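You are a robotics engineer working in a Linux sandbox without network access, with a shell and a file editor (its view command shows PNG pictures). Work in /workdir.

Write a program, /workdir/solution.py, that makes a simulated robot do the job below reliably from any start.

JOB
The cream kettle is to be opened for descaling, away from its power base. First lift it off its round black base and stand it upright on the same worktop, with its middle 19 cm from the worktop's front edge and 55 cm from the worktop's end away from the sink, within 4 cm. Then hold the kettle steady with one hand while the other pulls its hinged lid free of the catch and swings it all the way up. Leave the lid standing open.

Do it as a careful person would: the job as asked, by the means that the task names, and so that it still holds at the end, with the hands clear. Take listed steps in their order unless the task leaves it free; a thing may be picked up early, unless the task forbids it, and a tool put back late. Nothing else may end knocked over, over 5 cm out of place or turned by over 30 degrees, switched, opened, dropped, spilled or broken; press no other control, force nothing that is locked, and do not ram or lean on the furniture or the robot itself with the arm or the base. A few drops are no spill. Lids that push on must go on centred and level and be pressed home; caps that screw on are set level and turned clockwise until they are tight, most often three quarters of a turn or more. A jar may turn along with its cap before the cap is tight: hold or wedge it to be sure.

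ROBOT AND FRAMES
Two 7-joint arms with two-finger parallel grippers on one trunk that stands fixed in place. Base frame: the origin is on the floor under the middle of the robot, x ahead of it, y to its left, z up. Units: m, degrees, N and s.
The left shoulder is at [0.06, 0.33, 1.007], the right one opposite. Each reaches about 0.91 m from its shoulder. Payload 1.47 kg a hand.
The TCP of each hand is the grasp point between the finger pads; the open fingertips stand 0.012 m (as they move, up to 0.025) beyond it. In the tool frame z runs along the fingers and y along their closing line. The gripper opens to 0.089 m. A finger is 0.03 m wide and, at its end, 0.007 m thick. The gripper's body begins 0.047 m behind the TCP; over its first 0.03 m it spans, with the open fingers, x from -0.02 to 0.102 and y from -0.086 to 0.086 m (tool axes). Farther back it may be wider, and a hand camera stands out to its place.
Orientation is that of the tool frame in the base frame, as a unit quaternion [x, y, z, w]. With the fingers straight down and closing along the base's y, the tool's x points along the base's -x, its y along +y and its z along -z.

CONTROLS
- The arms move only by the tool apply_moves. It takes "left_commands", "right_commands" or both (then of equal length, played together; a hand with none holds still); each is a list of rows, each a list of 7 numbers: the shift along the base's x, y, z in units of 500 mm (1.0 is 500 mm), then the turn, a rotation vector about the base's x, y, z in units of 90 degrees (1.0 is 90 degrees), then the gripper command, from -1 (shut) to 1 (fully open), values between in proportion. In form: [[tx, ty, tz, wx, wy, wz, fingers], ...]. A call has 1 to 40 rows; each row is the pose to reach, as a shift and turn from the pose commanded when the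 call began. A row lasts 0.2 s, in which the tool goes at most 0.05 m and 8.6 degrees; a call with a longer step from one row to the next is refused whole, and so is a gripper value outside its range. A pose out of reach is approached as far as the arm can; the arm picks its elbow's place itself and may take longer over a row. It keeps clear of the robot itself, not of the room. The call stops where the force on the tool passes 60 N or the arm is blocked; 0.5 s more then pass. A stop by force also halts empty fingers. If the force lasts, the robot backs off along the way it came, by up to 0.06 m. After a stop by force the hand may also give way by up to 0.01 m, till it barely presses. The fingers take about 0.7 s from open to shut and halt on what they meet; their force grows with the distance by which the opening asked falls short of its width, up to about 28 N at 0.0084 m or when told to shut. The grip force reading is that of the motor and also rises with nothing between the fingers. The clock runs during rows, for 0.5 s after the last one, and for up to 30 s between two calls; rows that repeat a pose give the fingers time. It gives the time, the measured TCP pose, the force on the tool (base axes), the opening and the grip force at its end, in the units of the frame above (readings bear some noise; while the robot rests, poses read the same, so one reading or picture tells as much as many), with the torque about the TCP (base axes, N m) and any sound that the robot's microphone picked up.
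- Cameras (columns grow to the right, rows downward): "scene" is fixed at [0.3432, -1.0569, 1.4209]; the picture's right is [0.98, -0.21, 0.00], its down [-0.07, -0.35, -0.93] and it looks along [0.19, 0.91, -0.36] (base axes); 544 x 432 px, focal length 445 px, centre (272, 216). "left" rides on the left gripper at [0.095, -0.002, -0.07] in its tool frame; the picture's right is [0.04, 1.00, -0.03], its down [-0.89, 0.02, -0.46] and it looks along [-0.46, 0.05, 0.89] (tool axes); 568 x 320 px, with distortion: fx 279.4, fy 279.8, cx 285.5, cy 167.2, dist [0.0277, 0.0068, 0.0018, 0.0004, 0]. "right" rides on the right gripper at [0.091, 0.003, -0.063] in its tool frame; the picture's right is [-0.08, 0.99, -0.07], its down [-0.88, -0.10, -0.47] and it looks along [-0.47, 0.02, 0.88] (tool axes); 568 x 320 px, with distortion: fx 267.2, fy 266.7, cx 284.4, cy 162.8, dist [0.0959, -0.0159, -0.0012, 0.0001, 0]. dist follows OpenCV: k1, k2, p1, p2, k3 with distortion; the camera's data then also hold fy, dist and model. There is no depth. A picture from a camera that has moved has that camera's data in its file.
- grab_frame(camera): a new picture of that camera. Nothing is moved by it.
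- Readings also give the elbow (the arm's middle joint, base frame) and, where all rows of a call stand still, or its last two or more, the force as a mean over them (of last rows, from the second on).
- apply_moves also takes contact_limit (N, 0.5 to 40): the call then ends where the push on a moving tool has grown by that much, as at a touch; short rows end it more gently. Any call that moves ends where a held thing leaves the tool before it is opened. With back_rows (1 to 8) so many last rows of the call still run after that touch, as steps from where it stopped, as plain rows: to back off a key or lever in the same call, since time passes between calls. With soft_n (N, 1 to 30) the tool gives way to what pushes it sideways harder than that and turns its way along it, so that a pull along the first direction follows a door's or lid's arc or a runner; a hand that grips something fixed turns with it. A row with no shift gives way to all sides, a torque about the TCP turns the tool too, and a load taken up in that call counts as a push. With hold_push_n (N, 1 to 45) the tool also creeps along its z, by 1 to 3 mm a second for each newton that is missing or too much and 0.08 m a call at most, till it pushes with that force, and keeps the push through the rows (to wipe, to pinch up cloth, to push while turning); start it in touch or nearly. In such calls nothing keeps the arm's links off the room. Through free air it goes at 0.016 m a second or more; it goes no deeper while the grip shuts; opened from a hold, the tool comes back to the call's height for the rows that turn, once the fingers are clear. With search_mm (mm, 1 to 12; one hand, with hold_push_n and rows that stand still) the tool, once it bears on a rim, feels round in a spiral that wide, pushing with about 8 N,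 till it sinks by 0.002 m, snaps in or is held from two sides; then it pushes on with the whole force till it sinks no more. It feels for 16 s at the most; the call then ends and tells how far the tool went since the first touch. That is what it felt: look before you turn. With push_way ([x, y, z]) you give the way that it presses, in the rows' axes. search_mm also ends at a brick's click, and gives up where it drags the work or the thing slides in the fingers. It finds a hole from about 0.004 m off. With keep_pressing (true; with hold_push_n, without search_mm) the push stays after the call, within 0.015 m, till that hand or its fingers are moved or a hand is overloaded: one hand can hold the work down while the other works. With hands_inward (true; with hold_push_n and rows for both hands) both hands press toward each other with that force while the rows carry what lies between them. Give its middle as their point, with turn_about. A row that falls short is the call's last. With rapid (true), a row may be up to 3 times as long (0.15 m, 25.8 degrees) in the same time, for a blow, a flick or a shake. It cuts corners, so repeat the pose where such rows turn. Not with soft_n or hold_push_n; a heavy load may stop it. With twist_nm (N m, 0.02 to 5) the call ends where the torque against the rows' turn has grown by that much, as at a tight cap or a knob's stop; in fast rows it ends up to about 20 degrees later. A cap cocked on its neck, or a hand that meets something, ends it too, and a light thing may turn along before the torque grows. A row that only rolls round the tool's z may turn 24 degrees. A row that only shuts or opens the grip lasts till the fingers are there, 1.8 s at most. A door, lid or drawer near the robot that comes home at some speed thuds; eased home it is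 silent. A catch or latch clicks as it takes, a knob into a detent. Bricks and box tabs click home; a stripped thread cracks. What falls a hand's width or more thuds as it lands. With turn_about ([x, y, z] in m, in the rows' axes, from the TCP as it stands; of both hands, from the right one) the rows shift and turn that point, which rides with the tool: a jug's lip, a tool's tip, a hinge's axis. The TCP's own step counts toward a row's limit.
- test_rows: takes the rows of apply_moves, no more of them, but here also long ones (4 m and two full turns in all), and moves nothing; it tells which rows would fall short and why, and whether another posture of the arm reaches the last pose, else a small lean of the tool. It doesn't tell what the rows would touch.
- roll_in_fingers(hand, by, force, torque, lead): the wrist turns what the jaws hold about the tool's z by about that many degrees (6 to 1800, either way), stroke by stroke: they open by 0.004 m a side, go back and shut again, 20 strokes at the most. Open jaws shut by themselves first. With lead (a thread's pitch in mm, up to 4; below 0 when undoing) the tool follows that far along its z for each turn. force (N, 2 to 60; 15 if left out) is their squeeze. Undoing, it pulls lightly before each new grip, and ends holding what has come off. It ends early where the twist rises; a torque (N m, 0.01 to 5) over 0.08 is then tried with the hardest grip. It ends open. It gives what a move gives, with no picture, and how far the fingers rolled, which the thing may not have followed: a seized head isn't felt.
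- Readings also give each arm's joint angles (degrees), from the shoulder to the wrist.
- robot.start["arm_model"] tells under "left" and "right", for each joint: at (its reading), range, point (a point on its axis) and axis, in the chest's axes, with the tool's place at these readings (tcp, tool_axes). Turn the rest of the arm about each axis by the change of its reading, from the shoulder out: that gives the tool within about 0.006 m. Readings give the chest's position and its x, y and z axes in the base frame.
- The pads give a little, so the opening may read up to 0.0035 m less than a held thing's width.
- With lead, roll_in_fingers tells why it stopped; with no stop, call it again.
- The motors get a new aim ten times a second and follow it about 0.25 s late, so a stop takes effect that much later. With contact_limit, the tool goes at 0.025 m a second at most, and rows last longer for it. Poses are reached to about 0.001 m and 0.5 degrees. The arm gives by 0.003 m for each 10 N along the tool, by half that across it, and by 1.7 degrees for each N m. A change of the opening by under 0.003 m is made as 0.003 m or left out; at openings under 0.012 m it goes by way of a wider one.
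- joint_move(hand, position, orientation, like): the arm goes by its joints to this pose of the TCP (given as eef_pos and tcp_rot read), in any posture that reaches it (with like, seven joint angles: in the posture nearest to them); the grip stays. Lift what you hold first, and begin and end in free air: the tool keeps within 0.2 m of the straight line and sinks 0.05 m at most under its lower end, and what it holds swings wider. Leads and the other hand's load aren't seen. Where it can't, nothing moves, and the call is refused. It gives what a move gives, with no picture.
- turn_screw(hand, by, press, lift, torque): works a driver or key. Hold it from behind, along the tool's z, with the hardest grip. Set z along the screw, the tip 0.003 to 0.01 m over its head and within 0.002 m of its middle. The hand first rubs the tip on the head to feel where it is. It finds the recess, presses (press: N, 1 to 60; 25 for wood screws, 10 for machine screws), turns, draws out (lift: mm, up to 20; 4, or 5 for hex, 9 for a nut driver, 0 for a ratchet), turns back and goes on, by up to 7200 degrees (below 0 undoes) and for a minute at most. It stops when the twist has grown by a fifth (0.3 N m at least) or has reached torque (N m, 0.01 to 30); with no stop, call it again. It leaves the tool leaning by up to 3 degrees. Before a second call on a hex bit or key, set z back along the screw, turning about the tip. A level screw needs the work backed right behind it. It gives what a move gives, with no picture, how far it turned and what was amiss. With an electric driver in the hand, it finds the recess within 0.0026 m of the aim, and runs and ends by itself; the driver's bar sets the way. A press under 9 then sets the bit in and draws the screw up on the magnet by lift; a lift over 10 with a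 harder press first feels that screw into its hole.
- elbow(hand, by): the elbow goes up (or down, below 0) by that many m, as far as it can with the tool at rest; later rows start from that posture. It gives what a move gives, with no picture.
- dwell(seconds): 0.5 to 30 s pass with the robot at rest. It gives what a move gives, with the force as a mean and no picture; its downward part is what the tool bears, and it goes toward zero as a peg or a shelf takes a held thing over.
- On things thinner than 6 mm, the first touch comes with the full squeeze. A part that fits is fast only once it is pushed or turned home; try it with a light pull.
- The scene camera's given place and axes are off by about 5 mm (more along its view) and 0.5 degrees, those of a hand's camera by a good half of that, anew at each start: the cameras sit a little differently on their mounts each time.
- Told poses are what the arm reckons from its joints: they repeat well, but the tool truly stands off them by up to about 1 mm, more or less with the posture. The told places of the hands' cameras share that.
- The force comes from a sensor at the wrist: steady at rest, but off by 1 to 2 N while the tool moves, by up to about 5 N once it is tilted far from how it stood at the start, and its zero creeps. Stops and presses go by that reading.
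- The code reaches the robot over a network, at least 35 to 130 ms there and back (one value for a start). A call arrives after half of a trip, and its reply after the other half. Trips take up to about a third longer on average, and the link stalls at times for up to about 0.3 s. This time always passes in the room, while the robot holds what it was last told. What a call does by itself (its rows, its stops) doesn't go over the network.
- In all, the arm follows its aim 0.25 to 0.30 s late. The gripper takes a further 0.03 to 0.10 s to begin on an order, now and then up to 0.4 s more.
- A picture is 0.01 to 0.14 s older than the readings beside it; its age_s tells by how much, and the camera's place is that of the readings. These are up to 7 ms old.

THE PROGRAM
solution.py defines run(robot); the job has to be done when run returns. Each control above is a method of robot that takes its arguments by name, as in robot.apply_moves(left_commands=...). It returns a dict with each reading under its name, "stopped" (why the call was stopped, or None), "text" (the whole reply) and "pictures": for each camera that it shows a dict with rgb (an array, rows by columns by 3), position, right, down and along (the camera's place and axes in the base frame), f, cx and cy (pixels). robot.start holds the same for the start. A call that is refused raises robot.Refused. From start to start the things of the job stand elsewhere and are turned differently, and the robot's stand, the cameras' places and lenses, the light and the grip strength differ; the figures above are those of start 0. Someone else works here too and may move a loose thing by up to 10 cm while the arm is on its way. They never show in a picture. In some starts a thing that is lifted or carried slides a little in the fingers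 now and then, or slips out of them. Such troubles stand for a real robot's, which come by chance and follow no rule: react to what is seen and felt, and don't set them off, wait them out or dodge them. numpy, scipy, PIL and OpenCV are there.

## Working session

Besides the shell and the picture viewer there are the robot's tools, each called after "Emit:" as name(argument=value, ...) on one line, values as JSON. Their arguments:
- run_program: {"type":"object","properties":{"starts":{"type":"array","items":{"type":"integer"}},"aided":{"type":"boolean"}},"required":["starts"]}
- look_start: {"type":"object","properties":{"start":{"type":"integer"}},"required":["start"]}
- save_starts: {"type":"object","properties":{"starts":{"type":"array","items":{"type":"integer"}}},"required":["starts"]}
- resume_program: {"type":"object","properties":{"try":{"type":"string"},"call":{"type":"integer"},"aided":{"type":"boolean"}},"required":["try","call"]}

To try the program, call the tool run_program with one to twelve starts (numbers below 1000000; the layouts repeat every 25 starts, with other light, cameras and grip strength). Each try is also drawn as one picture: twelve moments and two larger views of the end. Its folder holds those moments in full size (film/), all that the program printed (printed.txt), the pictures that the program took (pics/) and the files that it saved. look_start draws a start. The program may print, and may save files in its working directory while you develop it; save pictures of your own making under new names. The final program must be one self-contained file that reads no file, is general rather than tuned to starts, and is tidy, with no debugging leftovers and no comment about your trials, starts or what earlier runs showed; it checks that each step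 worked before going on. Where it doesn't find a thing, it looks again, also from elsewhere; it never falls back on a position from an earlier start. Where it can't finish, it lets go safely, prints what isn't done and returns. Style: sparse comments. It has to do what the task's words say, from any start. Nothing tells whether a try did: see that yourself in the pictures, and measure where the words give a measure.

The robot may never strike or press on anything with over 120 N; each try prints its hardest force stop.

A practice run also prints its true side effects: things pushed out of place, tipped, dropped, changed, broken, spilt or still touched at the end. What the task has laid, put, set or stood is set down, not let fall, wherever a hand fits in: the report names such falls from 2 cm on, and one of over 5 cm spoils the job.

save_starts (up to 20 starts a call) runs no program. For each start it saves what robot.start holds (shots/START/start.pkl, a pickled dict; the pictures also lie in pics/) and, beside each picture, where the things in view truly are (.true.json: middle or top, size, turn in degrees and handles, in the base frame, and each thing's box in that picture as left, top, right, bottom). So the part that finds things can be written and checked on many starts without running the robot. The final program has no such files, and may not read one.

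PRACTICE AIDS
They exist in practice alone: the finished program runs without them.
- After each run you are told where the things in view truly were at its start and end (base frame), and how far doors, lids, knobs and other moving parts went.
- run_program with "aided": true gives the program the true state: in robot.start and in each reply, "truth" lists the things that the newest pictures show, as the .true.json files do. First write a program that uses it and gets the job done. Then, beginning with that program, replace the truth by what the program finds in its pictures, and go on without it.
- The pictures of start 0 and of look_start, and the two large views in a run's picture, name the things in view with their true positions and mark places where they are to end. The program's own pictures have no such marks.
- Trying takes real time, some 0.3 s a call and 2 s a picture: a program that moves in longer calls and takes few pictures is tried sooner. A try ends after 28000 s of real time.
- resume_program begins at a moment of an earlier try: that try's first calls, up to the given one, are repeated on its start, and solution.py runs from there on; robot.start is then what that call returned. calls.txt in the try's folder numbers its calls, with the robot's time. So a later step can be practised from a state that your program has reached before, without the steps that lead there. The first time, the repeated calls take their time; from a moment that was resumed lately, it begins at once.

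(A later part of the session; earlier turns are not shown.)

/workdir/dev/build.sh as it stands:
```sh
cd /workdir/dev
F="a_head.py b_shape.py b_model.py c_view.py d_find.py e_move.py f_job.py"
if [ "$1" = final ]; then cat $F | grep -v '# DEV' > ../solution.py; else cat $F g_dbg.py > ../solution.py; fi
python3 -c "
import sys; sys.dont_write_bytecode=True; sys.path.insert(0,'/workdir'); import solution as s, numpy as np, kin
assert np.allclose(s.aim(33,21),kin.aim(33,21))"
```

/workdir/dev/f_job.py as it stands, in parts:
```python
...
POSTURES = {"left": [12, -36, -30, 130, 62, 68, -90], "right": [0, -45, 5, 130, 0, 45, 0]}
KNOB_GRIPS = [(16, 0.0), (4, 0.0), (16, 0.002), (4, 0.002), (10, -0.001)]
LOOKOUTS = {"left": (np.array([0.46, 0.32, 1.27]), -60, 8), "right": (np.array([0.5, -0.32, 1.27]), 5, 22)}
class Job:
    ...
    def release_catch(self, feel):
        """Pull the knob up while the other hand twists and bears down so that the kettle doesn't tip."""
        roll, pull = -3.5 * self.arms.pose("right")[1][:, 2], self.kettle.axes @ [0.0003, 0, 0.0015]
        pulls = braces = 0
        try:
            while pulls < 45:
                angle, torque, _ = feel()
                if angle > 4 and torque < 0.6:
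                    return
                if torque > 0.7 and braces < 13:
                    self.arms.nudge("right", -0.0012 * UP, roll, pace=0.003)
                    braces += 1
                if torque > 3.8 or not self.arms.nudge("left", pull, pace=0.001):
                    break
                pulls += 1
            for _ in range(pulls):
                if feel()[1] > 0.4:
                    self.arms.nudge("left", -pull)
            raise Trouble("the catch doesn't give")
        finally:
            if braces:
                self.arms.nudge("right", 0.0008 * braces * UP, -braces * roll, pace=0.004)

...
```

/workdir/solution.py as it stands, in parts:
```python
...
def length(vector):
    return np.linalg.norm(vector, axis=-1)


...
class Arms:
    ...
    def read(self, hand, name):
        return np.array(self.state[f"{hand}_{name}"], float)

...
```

View /workdir/runs/041_start17/film.png

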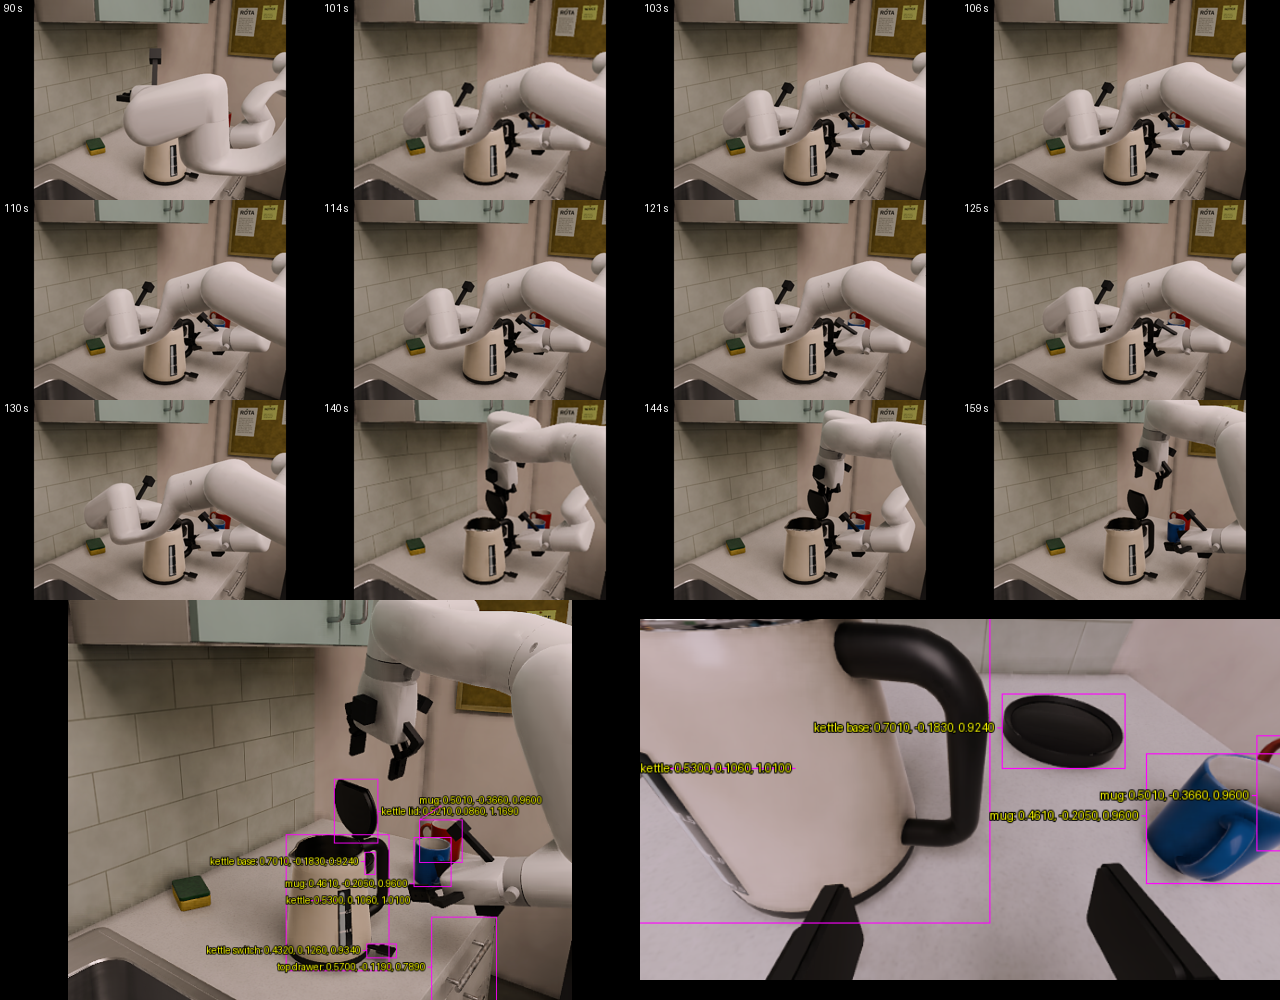

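```bash
cd /workdir && cat dev/a_head.py dev/b_shape.py dev/e_move.py && grep -n "def release_catch" -A28 dev/final_036.py && cat dev/g_dbg.py
```

```text
"""Lift the kettle off its base, stand it at the asked place and open its lid."""
from contextlib import suppress
from dataclasses import dataclass, replace

import cv2
import numpy as np
from scipy.optimize import least_squares
from scipy.spatial.transform import Rotation

FROM_FRONT, FROM_END = 0.19, 0.55
HANDS = ("left", "right")
UP = np.array([0.0, 0.0, 1.0])

# Kettle frame: origin in the middle of the foot, x toward the handle, z up.
MIDDLE = np.array([0.021, 0.0, 0.0])  # between the body's axis and the middle of the whole outline
CARRY_GRIP = np.array([0.1235, -0.003, 0.134])
STEADY_GRIP = np.array([0.1255, -0.004, 0.107])
KNOB = np.array([-0.012, 0.0, 0.222])
HINGE = np.array([0.062, 0.0, 0.199])
LID_OPEN = 82.0
FOOT_RADIUS = 0.078
BASE_RADIUS, BASE_SEAT, BASE_RIM = 0.089, 0.016, 0.023
MUG_RADIUS, MUG_HEIGHT = 0.039, 0.095

FINGER_CORNER = np.array([-0.015, 0.0, 0.025])  # of the shut gripper, in the tool frame
CARRY_PITCH, CARRY_HEIGHT = 47.0, 0.016
CARRY_LEAN = np.array([3.0, 1.0, 0.0])  # toward the hand, so that the body can't swing away round the handle
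GRIP_GIVE = np.array([-3.0, -2.0, 6.0])  # how the kettle turns in the pads as they take its weight


class Trouble(Exception):
    """A step did not work."""


def heading(yaw):
    return np.array([np.cos(np.radians(yaw)), np.sin(np.radians(yaw)), 0.0])


def spokes(count):
    return np.array([heading(360 * i / count) for i in range(count)])


def turn(vector):
    return Rotation.from_rotvec(vector, degrees=True).as_matrix()


def turn_between(start, end):
    return Rotation.from_matrix(end @ start.T).as_rotvec(degrees=True)


def length(vector):
    return np.linalg.norm(vector, axis=-1)


def unit(vector):
    return vector / np.maximum(length(vector), 1e-9)[..., None]


def grid(*axes):
    return np.stack(np.meshgrid(*axes, indexing="ij"), -1).reshape(-1, len(axes))


def aim(yaw, pitch):
    """Tool axes with the fingers toward yaw, pitched down, and the camera on top."""
    return turn(yaw * UP) @ turn([0, pitch + 90, 0]) @ turn(180 * UP)


# ---------------------------------------------------------------- shapes

DARK, LIGHT, UNSURE = range(3)


def subdivide(points, step):
    points = np.array(points, float)
    pieces = [np.linspace(a, b, int(np.ceil(length(b - a) / step)), endpoint=False)
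              for a, b in zip(points, points[1:])]
    return np.vstack(pieces + [points[-1:]])


def skin(rings):
    beside = np.roll(rings, 1, axis=1)
    return np.stack([rings[:-1], beside[:-1], beside[1:], rings[1:]], 2).reshape(-1, 4, 3)


def lathe(profile, sides=36):
    return skin(np.array([r * spokes(sides) + z * UP for r, z in subdivide(profile, 0.015)]))


def tube(path, radius):
    """A round bar along a path in the x-z plane."""
    path = np.insert(subdivide(path, 0.01), 1, 0.0, axis=1)
    across = np.cross(unit(np.gradient(path, axis=0)), [0, 1, 0])
    angle = np.radians(np.arange(0, 360, 24))[:, None]
    return skin(path[:, None] + radius * (np.cos(angle) * across[:, None] + np.sin(angle) * [0, 1, 0]))


def box(x, y, z):
    rim = np.array([[x[0], y[0]], [x[1], y[0]], [x[1], y[1]], [x[0], y[1]]])
    rim = subdivide([*rim, rim[0]], 0.012)[:-1]
    middle = np.tile(rim.mean(0), (len(rim), 1))
    layers = [(middle, z[0]), *((rim, h) for h, in subdivide([[z[0]], [z[1]]], 0.012)), (middle, z[1])]
    return skin(np.array([np.insert(ring, 2, h, axis=1) for ring, h in layers]))


def bend(start, corner, end):
    s = np.linspace(0, 1, 7)[:, None]
    return (1 - s) ** 2 * start + 2 * s * (1 - s) * np.array(corner) + s ** 2 * end


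# ---------------------------------------------------------------- moving

def gaps(path, outline, obstacles):
    """Clearances between an outline of circles, placed at each (x, y, yaw), and the obstacles."""
    centres = path[:, :2] @ [1, 1j] + np.exp(1j * np.radians(path[:, 2])) * (outline[:, :2] @ [1, 1j])[:, None]
    return np.abs(centres.T[..., None] - obstacles[:, :2] @ [1, 1j]) - outline[:, 2:] - obstacles[:, 2]


def plan_path(kettle, goal, yaw, mugs):
    """Waypoints (x, y, yaw) for the kettle's foot that bend round behind the mugs."""
    start = np.array([*kettle.foot[:2], kettle.yaw])
    end = np.array([*(goal - turn(yaw * UP) @ MIDDLE)[:2], yaw])
    scale = np.array([1, 1, 0.0025])
    share = np.linspace(0, 1, 3 + int(length((end - start) * scale) / 0.028))[1:, None]

    def cost(x):
        path = np.vstack([start, x.reshape(-1, 3) / scale])
        passed = np.vstack([path[1:], (path[1:] + path[:-1]) / 2])
        return np.concatenate([
            (np.diff(path, axis=0) * scale).ravel(),
            2 * np.minimum(gaps(passed, FOOTPRINT * kettle.size, mugs) - 0.035, 0).ravel(),
            4 * np.minimum(gaps(path[-1:], STEADYING_HAND, mugs) - 0.015, 0).ravel(),
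            4 * np.maximum(path[:, 0] - max(start[0] + 0.02, goal[0] + 0.2), 0),
            (path[-1] - end) * scale * [10, 10, 2]])

    guess = start + (end - start) * share ** [4, 1, 1]
    return least_squares(cost, (guess * scale).ravel(), max_nfev=60).x.reshape(-1, 3) / scale


class Arms:
    """The robot's controls, with its latest readings."""

    def __init__(self, robot):
        self.robot = robot
        self.state = robot.start
        self.grip = dict.fromkeys(HANDS, 1.0)

    def read(self, hand, name):
        return np.array(self.state[f"{hand}_{name}"], float)

    def pose(self, hand):
        return self.read(hand, "eef_pos"), Rotation.from_quat(self.read(hand, "tcp_rot")).as_matrix()

    def hands(self):
        return {hand: (*self.pose(hand), float(self.read(hand, "opening"))) for hand in HANDS}

    def shot(self, camera):
        return camera, self.robot.grab_frame(camera=camera)["pictures"][camera], self.hands()

    def play(self, hand, steps, **options):
        """Run rows of shift and turn; tells whether they ran to their end."""
        rows = [[*(np.array(step) / [0.5, 0.5, 0.5, 90, 90, 90]).tolist(), self.grip[hand]] for step in steps]
        self.state = self.robot.apply_moves(**{f"{hand}_commands": rows}, **options)
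        return not self.state["stopped"]

    def nudge(self, hand, shift, rotation=(0, 0, 0), pace=0.03, **options):
        count = int(np.clip(np.ceil(max(length(shift) / pace, length(rotation) / min(7, 700 * pace))), 1, 40))
        return self.play(hand, np.linspace(0, np.r_[shift, rotation], count + 1)[1:], **options)

    def move(self, hand, position, axes, **options):
        here, facing = self.pose(hand)
        return self.nudge(hand, position - here, turn_between(facing, axes), **options)

    def miss(self, hand, position, axes):
        here, facing = self.pose(hand)
        return max(length(position - here), 0.001 * length(turn_between(facing, axes)))

    def go(self, hand, position, axes, within=0.02, **options):
        if not self.move(hand, position, axes, **options) and self.miss(hand, position, axes) > 0.003:
            raise Trouble(f"the {hand} hand met something on its way")
        if self.miss(hand, position, axes) > within:
            raise Trouble(f"the {hand} hand can't reach its place")

    def back_off(self, hand, distance):
        self.nudge(hand, -distance * self.pose(hand)[1][:, 2], contact_limit=10)

    def set_opening(self, hand, opening):
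        self.grip[hand] = float(np.clip(opening / 0.0443 - 1, -1, 1))
        self.play(hand, np.zeros((3, 6)))

    def shut_on(self, hand, what):
        self.set_opening(hand, 0.0)
        if not 0.018 < self.read(hand, "opening") < 0.031:
            raise Trouble(f"the {hand} fingers didn't close on the {what}")

    def take_posture(self, hand, position, axes, like):
        """Go to a pose by the joints, with the elbow placed as in like."""
        model, chest = self.robot.start["arm_model"][hand], np.array(self.state["chest position"])

        def misfit(angles):
            tcp, tool = np.array(model["tcp"]), np.array(model["tool_axes"]).T
            for i in reversed(range(7)):
                rotation = turn(unit(np.array(model["axis"][i])) * (angles[i] - model["at"][i]))
                tcp, tool = model["point"][i] + rotation @ (tcp - model["point"][i]), rotation @ tool
            return np.r_[chest + tcp - position, 0.005 * turn_between(tool, axes), 0.05 * (angles[2] - like[2])]

        angles = least_squares(misfit, np.array(like, float)).x
        self.state = self.robot.joint_move(hand=hand, position=position.tolist(), like=angles.tolist(),
                                           orientation=Rotation.from_matrix(axes).as_quat().tolist())
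        if self.miss(hand, position, axes) > 0.02:
            raise Trouble(f"the {hand} arm didn't reach its posture")


846:    def release_catch(self, feel):
847-        """Pull the knob straight up while the other hand twists and bears down against the pull."""
848-        axis, pulls, braces = self.kettle.axes[:, 1], 0, 0
849-        try:
850-            while pulls < 35:
851-                angle, torque, _ = feel()
852-                if angle > 6 and torque < 0.6:
853-                    return
854-                if torque > 0.7 and braces < 14:
855-                    self.arms.nudge("right", -0.0015 * UP, -2.5 * (braces < 10) * axis, pace=0.002)
856-                    braces += 1
857-                if torque > 3.6 or not self.arms.nudge("left", 0.002 * UP, pace=0.001):
858-                    break
859-                pulls += 1
860-            for _ in range(pulls):
861-                if feel()[1] > 0.4:
862-                    self.arms.nudge("left", -0.002 * UP)
863-            raise Trouble("the catch doesn't give")
864-        finally:
865-            if braces:
866-                self.arms.nudge("right", 0.001 * braces * UP, 2.5 * min(braces, 10) * axis, pace=0.004)
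867-
868-    def swing_lid(self, unloaded):
869-        arms, kettle = self.arms, self.kettle
870-        hinge, axis = kettle.at(HINGE), kettle.axes[:, 1]
871-
872-        def bearing():
873-            x, _, z = kettle.local(arms.pose("left")[0]) - HINGE
874-            return np.degrees(np.arctan2(z, -x))


VERB=0; DBG2=[]; DBG3=[]; TR={}; LOG=[]
import pickle
np.set_printoptions(precision=1,suppress=True,linewidth=200)
def dbg(job,tag,k,*vals):
    s=''
    if tag=='held' and vals[0]>0.85 and vals[3]>0.006 or tag=='path' and min(vals[:2])>0.015: return
    if tag=='goal': vals=(*vals[:2],min(vals[-2:]))
    if tag=='locate' and vals[0]>0.8 and ('kettle lid' not in TR or length(k.at(HINGE)-TR['kettle lid']['pivot'])<0.004): return
    if k is not None and 'kettle lid' in TR and tag!='held':
        s=str(((k.at(HINGE)-TR['kettle lid']['pivot'])@k.axes*1000).round().astype(int))+f" dyaw {k.yaw-TR['kettle']['yaw']:.0f}"
        if tag=='held': s+=f" tilt {k.tilt:.0f}/{TR['kettle']['tilt']} low {(k.at(FOOT_RADIUS*spokes(16))[:,2].min()-job.top)*1000:.0f}/{(TR['kettle']['foot_top_z'][0]-job.top)*1000:.0f}"
    elif tag=='held': s=f"lean {k.lean[0]:.0f},{k.lean[1]:.0f}"
    print(f"{job.arms.state['t']:.0f}s",tag,s,*[f'{float(v):.3g}' if abs(v)>0.1 or v==0 else f'{float(v):.3f}' for v in vals])
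def _shot(self,camera):
    o=self.robot.grab_frame(camera=camera)
    for t in o.get('truth',[]): TR[t['name']]=t
    r=camera,o['pictures'][camera],self.hands(); LOG.append((r,dict(TR),self.state['t'])); return r
Arms.shot=_shot
_play=Arms.play; MOVES=[]
def _p(self,hand,steps,**kw):
    ok=_play(self,hand,steps,**kw); o=self.state
    MOVES.append(' '.join(str(x) for x in (o['t'],hand,*[o[hand+'_'+k] for k in('eef_pos','ft_force','moment','opening','finger_force','joint angles')],(o['stopped'] or '')[:70])))
    if not ok: print(o['t'],'STOP',o[hand+'_ft_force'],o['stopped'][11:70])
    return ok
Arms.play=_p
_run=run
def run(robot):
    try: _run(robot)
    finally: pickle.dump((robot.start,LOG),open('log.pkl','wb')); open('moves.txt','w').write('\n'.join(MOVES))
def dbg3(job,a,tq,s):
    DBG3.append((round(a),round(tq*100),round(s)))
    if VERB and 'truth' in job.robot.start:
        T={t['name']:t for t in job.robot.grab_frame(camera='scene')['truth']}; A=job.arms; B=job.kettle.axes; p,R=A.pose('left'); K=T['kettle']
        print(*DBG3[-1],'R',(A.read('right','ft_force')@B).round().astype(int),f"{A.read('right','moment')@B[:,1]:.1f} {A.read('right','opening')*1000:.0f} lid",T['kettle lid']['now'],K['tilt'],round((K['foot_top_z'][0]-job.top)*1000),((T['kettle lid']['handles'][0]-p)@R*1000).round().astype(int))
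```

```bash
cd /workdir/dev && cat sub.py && python3 - <<'E'
s=open('f_job.py').read()
a="""                if torque > 0.7 and braces < 13:
"""
b="""                if torque > 0.7 and braces < 13 and length(self.arms.read("right", "moment")) < 2.9:
"""
assert s.count(a)==1; s=s.replace(a,b)
a="KNOB_GRIPS = [(16, 0.0), (4, 0.0), (16, 0.002), (4, 0.002), (10, -0.001)]"
b="KNOB_GRIPS = [(16, -0.001), (10, -0.001), (4, 0.0), (16, -0.002), (10, 0.002), (4, -0.002), (16, 0.001), (10, -0.002)]"
assert s.count(a)==1; s=s.replace(a,b)
open('f_job.py','w').write(s)
E
bash build.sh && grep -c "def true_k" ../solution.py; awk 'length>120' f_job.py | grep -v DEV
```

```text
def sub(f,*pairs):
    s=open(f).read()
    for a,b in zip(pairs[::2],pairs[1::2]):
        assert s.count(a)==1,(f,a,s.count(a)); s=s.replace(a,b)
    open(f,'w').write(s)
def between(f,a,b,new):
    s=open(f).read(); i=s.index(a); j=s.index(b,i); open(f,'w').write(s[:i]+new+s[j:])
0
```

Emit:
run_program(starts=[17,64,103,55,100,19,57,112])

```text
start 17: the program ran to its end; ended at 160 s after 110 calls; force stops 0; side effects: none; picture: runs/042_start17/film.png
truly, at the start (base frame, m): kettle middle [0.695, -0.21, 1.026], turned -95.0 degrees; right worktop top [0.638, -0.068, 0.912], turned -94.0 degrees; kettle lid middle [0.698, -0.183, 1.127], turned to -0.0 degrees (shut 0.0, open 82.0); mug middle [0.461, -0.205, 0.96], turned 127.0 degrees
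truly, at the end (base frame, m): kettle middle [0.533, 0.103, 1.01], turned -115.0 degrees; right worktop top [0.638, -0.068, 0.912], turned -94.0 degrees; kettle lid middle [0.524, 0.083, 1.169], turned to 82.0 degrees (shut 0.0, open 82.0); kettle switch middle [0.435, 0.123, 0.934], turned to 0.0 degrees (shut 0.0, open 14.0); mug middle [0.461, -0.205, 0.96], turned 127.0 degrees
truly, parts that move: kettle lid turns from 0 (shut) to 82 (open) degrees: -0 at the start, -0 to 82 on the way, 82 at the end; kettle switch turns from 0 (shut) to 14 (open) degrees: 0 at the start, 0 to 0 on the way, 0 at the end; top drawer slides from 0 (shut) to 475 (open) mm: 0 at the start, 0 to 0 on the way, 0 at the end; second drawer slides from 0 (shut) to 475 (open) mm: 0 at the start, 0 to 0 on the way, 0 at the end
9s goal  0.529 0.114 0.221
76s off  4 2 -110
29 (5, 258, 6) (80, 57, 2) (81, 78, 3)
160s lid  84 82
Done: the kettle stands at its place with its lid open.

start 64: the program ran to its end; ended at 191 s after 126 calls; force stops 0; side effects: none; picture: runs/042_start64/film.png
truly, at the start (base frame, m): kettle middle [0.671, -0.146, 1.017], turned -105.0 degrees; right worktop top [0.611, -0.001, 0.904], turned -86.0 degrees; kettle lid middle [0.679, -0.119, 1.118], turned to -0.0 degrees (shut 0.0, open 82.0); mug middle [0.387, -0.214, 0.951], turned 119.0 degrees; mug middle [0.472, -0.295, 0.951], turned 57.0 degrees
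truly, at the end (base frame, m): kettle middle [0.481, 0.147, 1.001], turned -107.0 degrees; right worktop top [0.611, -0.001, 0.904], turned -86.0 degrees; kettle lid middle [0.475, 0.126, 1.16], turned to 81.9 degrees (shut 0.0, open 82.0); kettle switch middle [0.381, 0.152, 0.925], turned to 0.0 degrees (shut 0.0, open 14.0); mug middle [0.387, -0.214, 0.951], turned 119.0 degrees; mug middle [0.472, -0.295, 0.951], turned 57.0 degrees; top drawer middle [0.551, -0.061, 0.78], slid to 0.0 (shut 0.0, open 0.475)
truly, parts that move: kettle lid turns from 0 (shut) to 82 (open) degrees: -0 at the start, -0 to 82 on the way, 81.9 at the end; kettle switch turns from 0 (shut) to 14 (open) degrees: 0 at the start, 0 to 0 on the way, 0 at the end; top drawer slides from 0 (shut) to 475 (open) mm: 0 at the start, 0 to 0 on the way, 0 at the end; second drawer slides from 0 (shut) to 475 (open) mm: 0 at the start, 0 to 0 on the way, 0 at the end
9s goal  0.481 0.162 0.369
34s held lean -1,-4 0.944 11.4 0.031 -0.006 -7 -6 6
39.8 STOP [-1.4, -1.8, -10.7] row 4 (right hand): the force on the tool changed by as muc
40s held lean -2,-5 0.993 10.7 0.039 -0.001 -13 -13 16
91s off  -2 -2 -108
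94s base  0.969 -10 -2
31 (9, 297, 10) (79, 57, 2) (81, 72, 3)
191s lid  82 82
Done: the kettle stands at its place with its lid open.

start 103: the program ran to its end; ended at 172 s after 112 calls; force stops 0; side effects: none; picture: runs/042_start103/film.png
truly, at the start (base frame, m): kettle middle [0.671, -0.197, 1.025], turned -85.0 degrees; right worktop top [0.625, -0.057, 0.911], turned -89.0 degrees; kettle lid middle [0.669, -0.169, 1.125], turned to -0.0 degrees (shut 0.0, open 82.0); mug middle [0.484, -0.144, 0.958], turned 84.0 degrees; mug middle [0.497, -0.296, 0.958], turned 62.0 degrees
truly, at the end (base frame, m): kettle middle [0.501, 0.1, 1.009], turned -106.0 degrees; right worktop top [0.625, -0.057, 0.911], turned -89.0 degrees; kettle lid middle [0.496, 0.079, 1.167], turned to 81.9 degrees (shut 0.0, open 82.0); kettle switch middle [0.402, 0.103, 0.933], turned to 0.0 degrees (shut 0.0, open 14.0); mug middle [0.484, -0.144, 0.958], turned 84.0 degrees; mug middle [0.497, -0.296, 0.958], turned 62.0 degrees; kettle base middle [0.67, -0.161, 0.922], turned -84.0 degrees; top drawer middle [0.563, -0.114, 0.787], slid to 0.0 (shut 0.0, open 0.475)
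truly, parts that move: kettle lid turns from 0 (shut) to 82 (open) degrees: -0 at the start, -0 to 82 on the way, 81.9 at the end; tap spout turns from 0 (shut) to 60 (open) degrees: 0 at the start, 0 to 0 on the way, 0 at the end; kettle switch turns from 0 (shut) to 14 (open) degrees: 0 at the start, 0 to 0 on the way, 0 at the end; top drawer slides from 0 (shut) to 475 (open) mm: 0 at the start, 0 to 0 on the way, 0 at the end
9s goal  0.499 0.111 0.306
84s off  2 0 -107
30 (7, 275, 9) (79, 83, 3) (81, 91, 2)
172s lid  81 82
Done: the kettle stands at its place with its lid open.

start 55: the program ran to its end; ended at 154 s after 103 calls; force stops 0; side effects: none; picture: runs/042_start55/film.png
truly, at the start (base frame, m): kettle middle [0.658, -0.278, 1.028], turned -103.0 degrees; right worktop top [0.614, -0.127, 0.914], turned -95.0 degrees; kettle lid middle [0.664, -0.251, 1.128], turned to -0.0 degrees (shut 0.0, open 82.0); mug middle [0.392, -0.28, 0.961], turned 117.0 degrees
truly, at the end (base frame, m): kettle middle [0.503, 0.046, 1.012], turned -111.0 degrees; right worktop top [0.614, -0.127, 0.914], turned -95.0 degrees; kettle lid middle [0.496, 0.025, 1.17], turned to 81.8 degrees (shut 0.0, open 82.0); kettle switch middle [0.404, 0.057, 0.936], turned to 0.0 degrees (shut 0.0, open 14.0); mug middle [0.392, -0.28, 0.961], turned 117.0 degrees
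truly, parts that move: kettle lid turns from 0 (shut) to 82 (open) degrees: -0 at the start, -0 to 82 on the way, 81.8 at the end; tap spout turns from 0 (shut) to 60 (open) degrees: 0 at the start, 0 to 0 on the way, 0 at the end; kettle switch turns from 0 (shut) to 14 (open) degrees: 0 at the start, 0 to 0 on the way, 0 at the end
9s goal  0.504 0.057 0.106
76s off  -1 1 -106
24 (3, 238, 6) (80, 38, 5) (82, 68, 2)
154s lid  80 80
Done: the kettle stands at its place with its lid open.

start 100: the program ran to its end; ended at 161 s after 96 calls; force stops 0; side effects: none; picture: runs/042_start100/film.png
truly, at the start (base frame, m): kettle middle [0.686, -0.264, 1.02], turned -73.0 degrees; right worktop top [0.644, -0.116, 0.906], turned -93.0 degrees; kettle lid middle [0.679, -0.237, 1.121], turned to -0.0 degrees (shut 0.0, open 82.0)
truly, at the end (base frame, m): kettle middle [0.534, 0.048, 1.004], turned -110.0 degrees; right worktop top [0.644, -0.116, 0.906], turned -93.0 degrees; kettle lid middle [0.527, 0.028, 1.162], turned to 81.9 degrees (shut 0.0, open 82.0); kettle switch middle [0.435, 0.059, 0.928], turned to 0.0 degrees (shut 0.0, open 14.0); mug middle [0.511, -0.197, 0.953], turned 134.0 degrees; mug middle [0.528, -0.323, 0.953], turned 21.0 degrees; kettle base middle [0.678, -0.234, 0.917], turned -74.0 degrees; top drawer middle [0.578, -0.168, 0.783], slid to 0.0 (shut 0.0, open 0.475)
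truly, parts that move: kettle lid turns from 0 (shut) to 82 (open) degrees: -0 at the start, -0 to 82 on the way, 81.9 at the end; kettle switch turns from 0 (shut) to 14 (open) degrees: 0 at the start, 0 to 0 on the way, 0 at the end; top drawer slides from 0 (shut) to 475 (open) mm: 0 at the start, 0 to 0 on the way, 0 at the end; second drawer slides from 0 (shut) to 475 (open) mm: 0 at the start, 0 to 0 on the way, 0 at the end
9s goal  0.534 0.062 0.254
29s path  -0.013 0.073 5
33s held lean 3,3 0.813 13.1 0.025 0.013 -3 0 6
86s off  2 -2 -107
21 (1, 190, 6) (81, 28, 2) (82, 46, 4)
161s lid  83 81
Done: the kettle stands at its place with its lid open.

start 19: the program ran to its end; ended at 162 s after 100 calls; force stops 0; side effects: none; picture: runs/042_start19/film.png
truly, at the start (base frame, m): kettle middle [0.681, -0.121, 1.016], turned -91.0 degrees; right worktop top [0.605, 0.009, 0.903], turned -86.0 degrees; kettle lid middle [0.682, -0.093, 1.117], turned to -0.0 degrees (shut 0.0, open 82.0); mug middle [0.437, -0.118, 0.95], turned 82.0 degrees
truly, at the end (base frame, m): kettle middle [0.464, 0.16, 1.0], turned -103.0 degrees; right worktop top [0.605, 0.009, 0.903], turned -86.0 degrees; kettle lid middle [0.459, 0.138, 1.159], turned to 82.0 degrees (shut 0.0, open 82.0); kettle switch middle [0.364, 0.157, 0.924], turned to 0.0 degrees (shut 0.0, open 14.0); mug middle [0.437, -0.118, 0.95], turned 82.0 degrees; mug middle [0.554, -0.251, 0.95], turned 17.0 degrees
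truly, parts that move: kettle lid turns from 0 (shut) to 82 (open) degrees: -0 at the start, -0 to 82 on the way, 82 at the end; kettle switch turns from 0 (shut) to 14 (open) degrees: 0 at the start, 0 to 0 on the way, 0 at the end; top drawer slides from 0 (shut) to 475 (open) mm: 0 at the start, 0 to 0 on the way, 0 at the end; second drawer slides from 0 (shut) to 475 (open) mm: 0 at the start, 0 to 0 on the way, 0 at the end
9s goal  0.467 0.171 0.372
35s held lean -2,-0 1 13.1 0.028 0.005 -8 -3 10
45s held lean -2,-3 1 12.9 0.032 0.004 -14 -8 13
89s off  -2 -1 -108
92s base  0.997 -2 -2
19 (82, 47, 2) (81, 34, 1) (82, 47, 2)
162s lid  83 83
Done: the kettle stands at its place with its lid open.

start 57: the program ran to its end; ended at 139 s after 90 calls; force stops 0; side effects: none; picture: runs/042_start57/film.png
truly, at the start (base frame, m): kettle middle [0.726, -0.163, 1.019], turned -85.0 degrees; right worktop top [0.657, -0.031, 0.905], turned -83.0 degrees; kettle lid middle [0.724, -0.135, 1.119], turned to -0.0 degrees (shut 0.0, open 82.0); mug middle [0.444, -0.185, 0.952], turned 135.0 degrees; mug middle [0.435, -0.33, 0.952], turned 91.0 degrees
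truly, at the end (base frame, m): kettle middle [0.524, 0.108, 1.003], turned -105.0 degrees; right worktop top [0.657, -0.031, 0.905], turned -83.0 degrees; kettle lid middle [0.519, 0.087, 1.161], turned to 82.0 degrees (shut 0.0, open 82.0); kettle switch middle [0.424, 0.11, 0.927], turned to 0.0 degrees (shut 0.0, open 14.0); mug middle [0.444, -0.185, 0.952], turned 135.0 degrees; mug middle [0.435, -0.33, 0.952], turned 91.0 degrees; top drawer middle [0.6, -0.094, 0.782], slid to 0.0 (shut 0.0, open 0.475); kettle base middle [0.721, -0.131, 0.916], turned -76.0 degrees
truly, parts that move: kettle lid turns from 0 (shut) to 82 (open) degrees: -0 at the start, -0 to 82 on the way, 82 at the end; tap spout turns from 0 (shut) to 60 (open) degrees: 0 at the start, 0 to 0 on the way, 0 at the end; kettle switch turns from 0 (shut) to 14 (open) degrees: 0 at the start, 0 to 0 on the way, 0 at the end; top drawer slides from 0 (shut) to 475 (open) mm: 0 at the start, 0 to 0 on the way, 0 at the end; second drawer slides from 0 (shut) to 475 (open) mm: 0 at the start, 0 to 0 on the way, 0 at the end
9s goal  0.516 0.124 0.427
78s off  8 -5 -111
19 (83, 44, 1) (82, 25, 1) (83, 44, 1)
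139s lid  82 83
Done: the kettle stands at its place with its lid open.

start 112: the program ran to its end; ended at 159 s after 103 calls; force stops 0; side effects: none; picture: runs/042_start112/film.png
truly, at the start (base frame, m): kettle middle [0.695, -0.157, 1.028], turned -69.0 degrees; right worktop top [0.619, -0.025, 0.914], turned -85.0 degrees; kettle lid middle [0.685, -0.131, 1.129], turned to -0.0 degrees (shut 0.0, open 82.0); mug middle [0.425, -0.186, 0.962], turned 61.0 degrees
truly, at the end (base frame, m): kettle middle [0.483, 0.126, 1.012], turned -104.0 degrees; right worktop top [0.619, -0.025, 0.914], turned -85.0 degrees; kettle lid middle [0.479, 0.105, 1.171], turned to 81.9 degrees (shut 0.0, open 82.0); kettle switch middle [0.384, 0.125, 0.936], turned to 0.0 degrees (shut 0.0, open 14.0); mug middle [0.425, -0.186, 0.962], turned 61.0 degrees
truly, parts that move: kettle lid turns from 0 (shut) to 82 (open) degrees: -0 at the start, -0 to 82 on the way, 81.9 at the end; tap spout turns from 0 (shut) to 60 (open) degrees: 0 at the start, 0 to 0 on the way, 0 at the end; kettle switch turns from 0 (shut) to 14 (open) degrees: 0 at the start, 0 to 0 on the way, 0 at the end
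9s goal  0.487 0.138 0.232
32s held lean 3,1 0.79 13.4 0.025 0.015 -2 -2 6
38.4 STOP [1.0, -1.2, -5.7] row 6 (right hand): the force on the tool changed by as muc
38s held lean 0,-6 0.798 5.7 0.032 -0.006 -5 -8 8
60s held lean 4,0 0.977 13.6 0.028 0.006 -9 -5 12
88s off  -1 -1 -108
91s base  0.994 -6 -10
18 (0, 80, 3) (82, 19, 2) (82, 43, 1)
159s lid  82 82
Done: the kettle stands at its place with its lid open.
```

View /workdir/runs/042_start64/film.png

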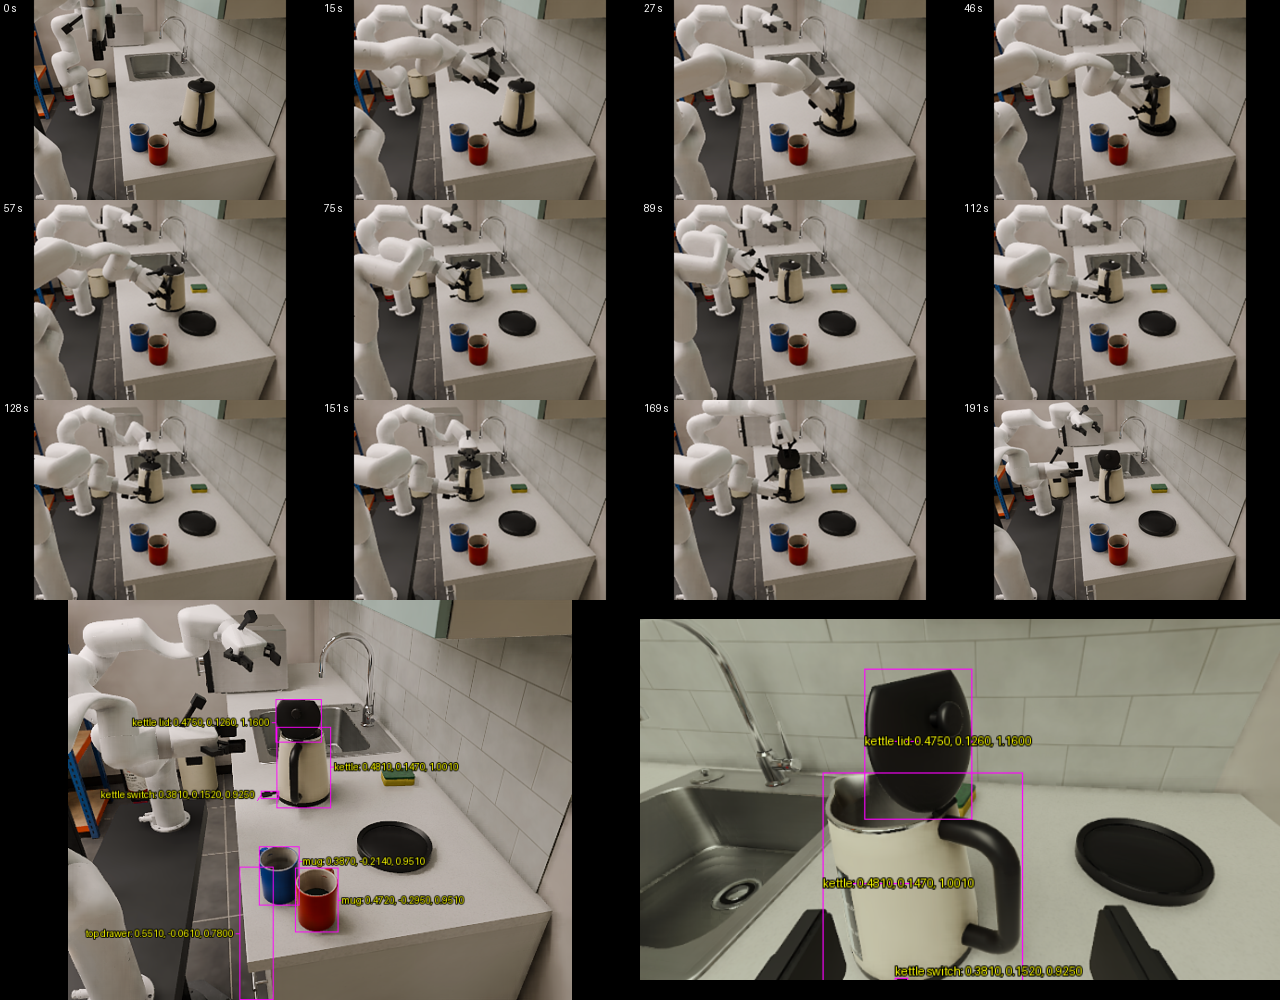

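```bash
cd /workdir && cat dev/mv.py; cat dev/err.py; python3 dev/mv.py 042_start64 118 165
```

```text
import sys,re,numpy as np
r,t0,t1=sys.argv[1],float(sys.argv[2]),float(sys.argv[3])
for l in open(f'/workdir/runs/{r}/moves.txt').read().split('\n'):
    w=l.split()
    if t0<=float(w[0])<=t1:
        g=[np.array(eval(x)) for x in re.findall(r'\[[^\]]*\]',l)]; op,ff=l.split('] ')[3].split()[:2]
        print(w[0],w[1][0],*(g[0]*1000).round().astype(int),'F',*g[1].round().astype(int),'M',*g[2].round(1),round(float(op)*1000,1),round(float(ff)),'S' if 'stopped' in l else '')
import numpy as np
h=lambda a:np.array([np.cos(np.radians(a)),np.sin(np.radians(a))])
def err(rows):
    for s,kx,ky,ka,wx,wy,wa in rows:
        g=np.array([wx,wy])-0.118*h(wa+90)-0.174*h(wa); m=np.array([kx,ky])
        print(s,'%.0f/%.0f'%(1000*np.linalg.norm(m-g),1000*np.linalg.norm(m-0.0315*h(ka)-g)),end='; ')
121.1 l 488 202 1136 F 0 0 0 M -0.0 0.0 -0.0 48.9 0 
122.8 l 487 202 1136 F 0 0 0 M -0.0 0.1 -0.1 23.5 28 
123.8 l 487 202 1136 F 0 3 -3 M -0.0 -0.1 -0.0 23.5 28 
124.9 l 487 201 1136 F 2 2 -9 M 0.0 -0.1 0.2 23.5 28 
126.0 r 449 58 1010 F -2 -4 7 M 1.4 0.0 0.1 24.0 28 
127.0 l 487 201 1136 F 0 4 -14 M 0.1 -0.1 0.1 23.5 28 
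128.1 r 449 58 1009 F -3 -5 7 M 1.3 0.0 0.1 25.9 28 
129.1 l 488 200 1136 F 1 4 -18 M 0.2 -0.2 0.1 23.5 28 
130.2 r 450 58 1008 F -3 -5 8 M 1.4 -0.2 0.1 28.1 28 
131.3 l 488 200 1136 F 0 4 -19 M 0.2 -0.2 0.1 23.5 28 
132.3 r 449 58 1008 F -3 -5 8 M 1.5 -0.1 0.0 30.0 28 
133.4 l 488 201 1137 F 0 4 -20 M 0.2 -0.2 0.1 23.5 28 
134.4 r 450 58 1007 F -3 -5 9 M 1.8 -0.2 0.1 32.1 27 
135.5 l 488 200 1138 F 1 4 -21 M 0.3 -0.2 0.2 23.5 28 
136.6 r 450 58 1007 F -3 -6 10 M 1.9 -0.1 0.1 34.3 28 
137.6 l 488 200 1139 F 1 5 -22 M 0.3 -0.2 0.1 23.5 28 
138.7 r 450 58 1006 F -3 -6 11 M 2.0 -0.2 0.1 36.7 28 
139.7 l 488 200 1140 F 0 5 -23 M 0.3 -0.2 0.1 23.5 28 
140.8 r 450 58 1006 F -3 -6 12 M 2.2 -0.3 0.0 39.7 28 
141.9 l 487 200 1141 F 1 5 -24 M 0.3 -0.2 0.2 23.5 28 
142.9 r 450 58 1006 F -3 -7 13 M 2.5 -0.4 -0.0 41.6 28 
144.0 l 488 200 1142 F 1 6 -26 M 0.3 -0.1 0.2 23.5 28 
145.0 r 450 59 1005 F -2 -5 13 M 2.2 -0.3 0.2 47.3 27 
146.1 l 487 198 1145 F 0 4 -25 M 0.2 -0.1 0.0 23.5 28 
147.2 r 452 58 1006 F -3 -9 16 M 3.2 -0.4 0.1 47.5 28 
148.2 l 487 200 1144 F 1 7 -30 M 0.4 -0.1 -0.0 23.5 28 
149.3 l 488 200 1145 F 0 8 -30 M 0.4 -0.1 -0.0 23.5 28 
150.3 l 487 200 1146 F 1 8 -30 M 0.4 -0.1 0.0 23.5 28 
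151.4 l 487 200 1147 F 0 7 -31 M 0.4 -0.1 -0.0 23.5 28 
152.5 l 486 199 1148 F 1 8 -32 M 0.4 -0.1 0.0 23.5 28 
153.5 l 487 198 1150 F 1 8 -32 M 0.4 -0.1 -0.0 23.5 28 
154.6 l 485 194 1167 F 0 -2 -1 M -0.1 -0.1 0.0 23.5 28 
158.2 r 447 60 1001 F -3 1 2 M 0.2 0.3 0.4 22.7 28 
159.9 l 482 184 1176 F 0 0 -1 M -0.0 -0.0 0.3 23.5 28 
161.6 l 480 171 1187 F 1 1 -1 M 0.0 -0.0 0.2 23.5 28 
163.2 l 475 155 1195 F 0 2 -1 M 0.2 -0.2 -0.0 23.5 28 
164.9 l 472 139 1199 F 1 1 -2 M -0.0 -0.3 0.1 23.5 28 
```

```bash
cd /workdir && bash dev/build.sh final && cp solution.py dev/final_043.py && awk 'length>120' solution.py; grep -n -i "dbg\|truth\|pickle\|open(" solution.py; wc -l solution.py; diff dev/final_036.py solution.py; python3 -m pyflakes solution.py 2>&1 | head; ls runs | sed 's/.*start//' | sort -n | uniq | tr '\n' ' '; ls shots | sort -n | tr '\n' ' '
```

```text
948 solution.py
544c544
< KNOB_GRIPS = [(16, 0.0), (4, 0.0), (16, 0.002), (4, 0.002), (10, -0.001)]
---
> KNOB_GRIPS = [(16, -0.001), (10, -0.001), (4, 0.0), (16, -0.002), (10, 0.002), (4, -0.002), (16, 0.001), (10, -0.002)]
847,848c847,849
<         """Pull the knob straight up while the other hand twists and bears down against the pull."""
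<         axis, pulls, braces = self.kettle.axes[:, 1], 0, 0
---
>         """Pull the knob up while the other hand twists and bears down so that the kettle doesn't tip."""
>         roll, pull = -3.5 * self.arms.pose("right")[1][:, 2], self.kettle.axes @ [0.0003, 0, 0.0015]
>         pulls = braces = 0
850c851
<             while pulls < 35:
---
>             while pulls < 45:
852c853
<                 if angle > 6 and torque < 0.6:
---
>                 if angle > 4 and torque < 0.6:
854,855c855,856
<                 if torque > 0.7 and braces < 14:
<                     self.arms.nudge("right", -0.0015 * UP, -2.5 * (braces < 10) * axis, pace=0.002)
---
>                 if torque > 0.7 and braces < 13 and length(self.arms.read("right", "moment")) < 2.9:
>                     self.arms.nudge("right", -0.0012 * UP, roll, pace=0.003)
857c858
<                 if torque > 3.6 or not self.arms.nudge("left", 0.002 * UP, pace=0.001):
---
>                 if torque > 3.8 or not self.arms.nudge("left", pull, pace=0.001):
862c863
<                     self.arms.nudge("left", -0.002 * UP)
---
>                     self.arms.nudge("left", -pull)
866c867
<                 self.arms.nudge("right", 0.001 * braces * UP, 2.5 * min(braces, 10) * axis, pace=0.004)
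---
>                 self.arms.nudge("right", 0.0008 * braces * UP, -braces * roll, pace=0.004)
python3.13: No module named pyflakes
0 5 6 11 15 16 17 18 19 20 21 22 23 24 25 26 27 28 29 32 33 34 35 36 37 38 39 50 51 52 53 54 55 56 57 58 59 60 61 62 63 64 75 77 78 81 83 85 100 101 102 103 104 105 106 107 108 109 110 111 112 0 1 2 3 4 5 6 7 8 9 10 11 12 13 14 25 26 27 28 29 32 33 34 35 37 38 39 
```

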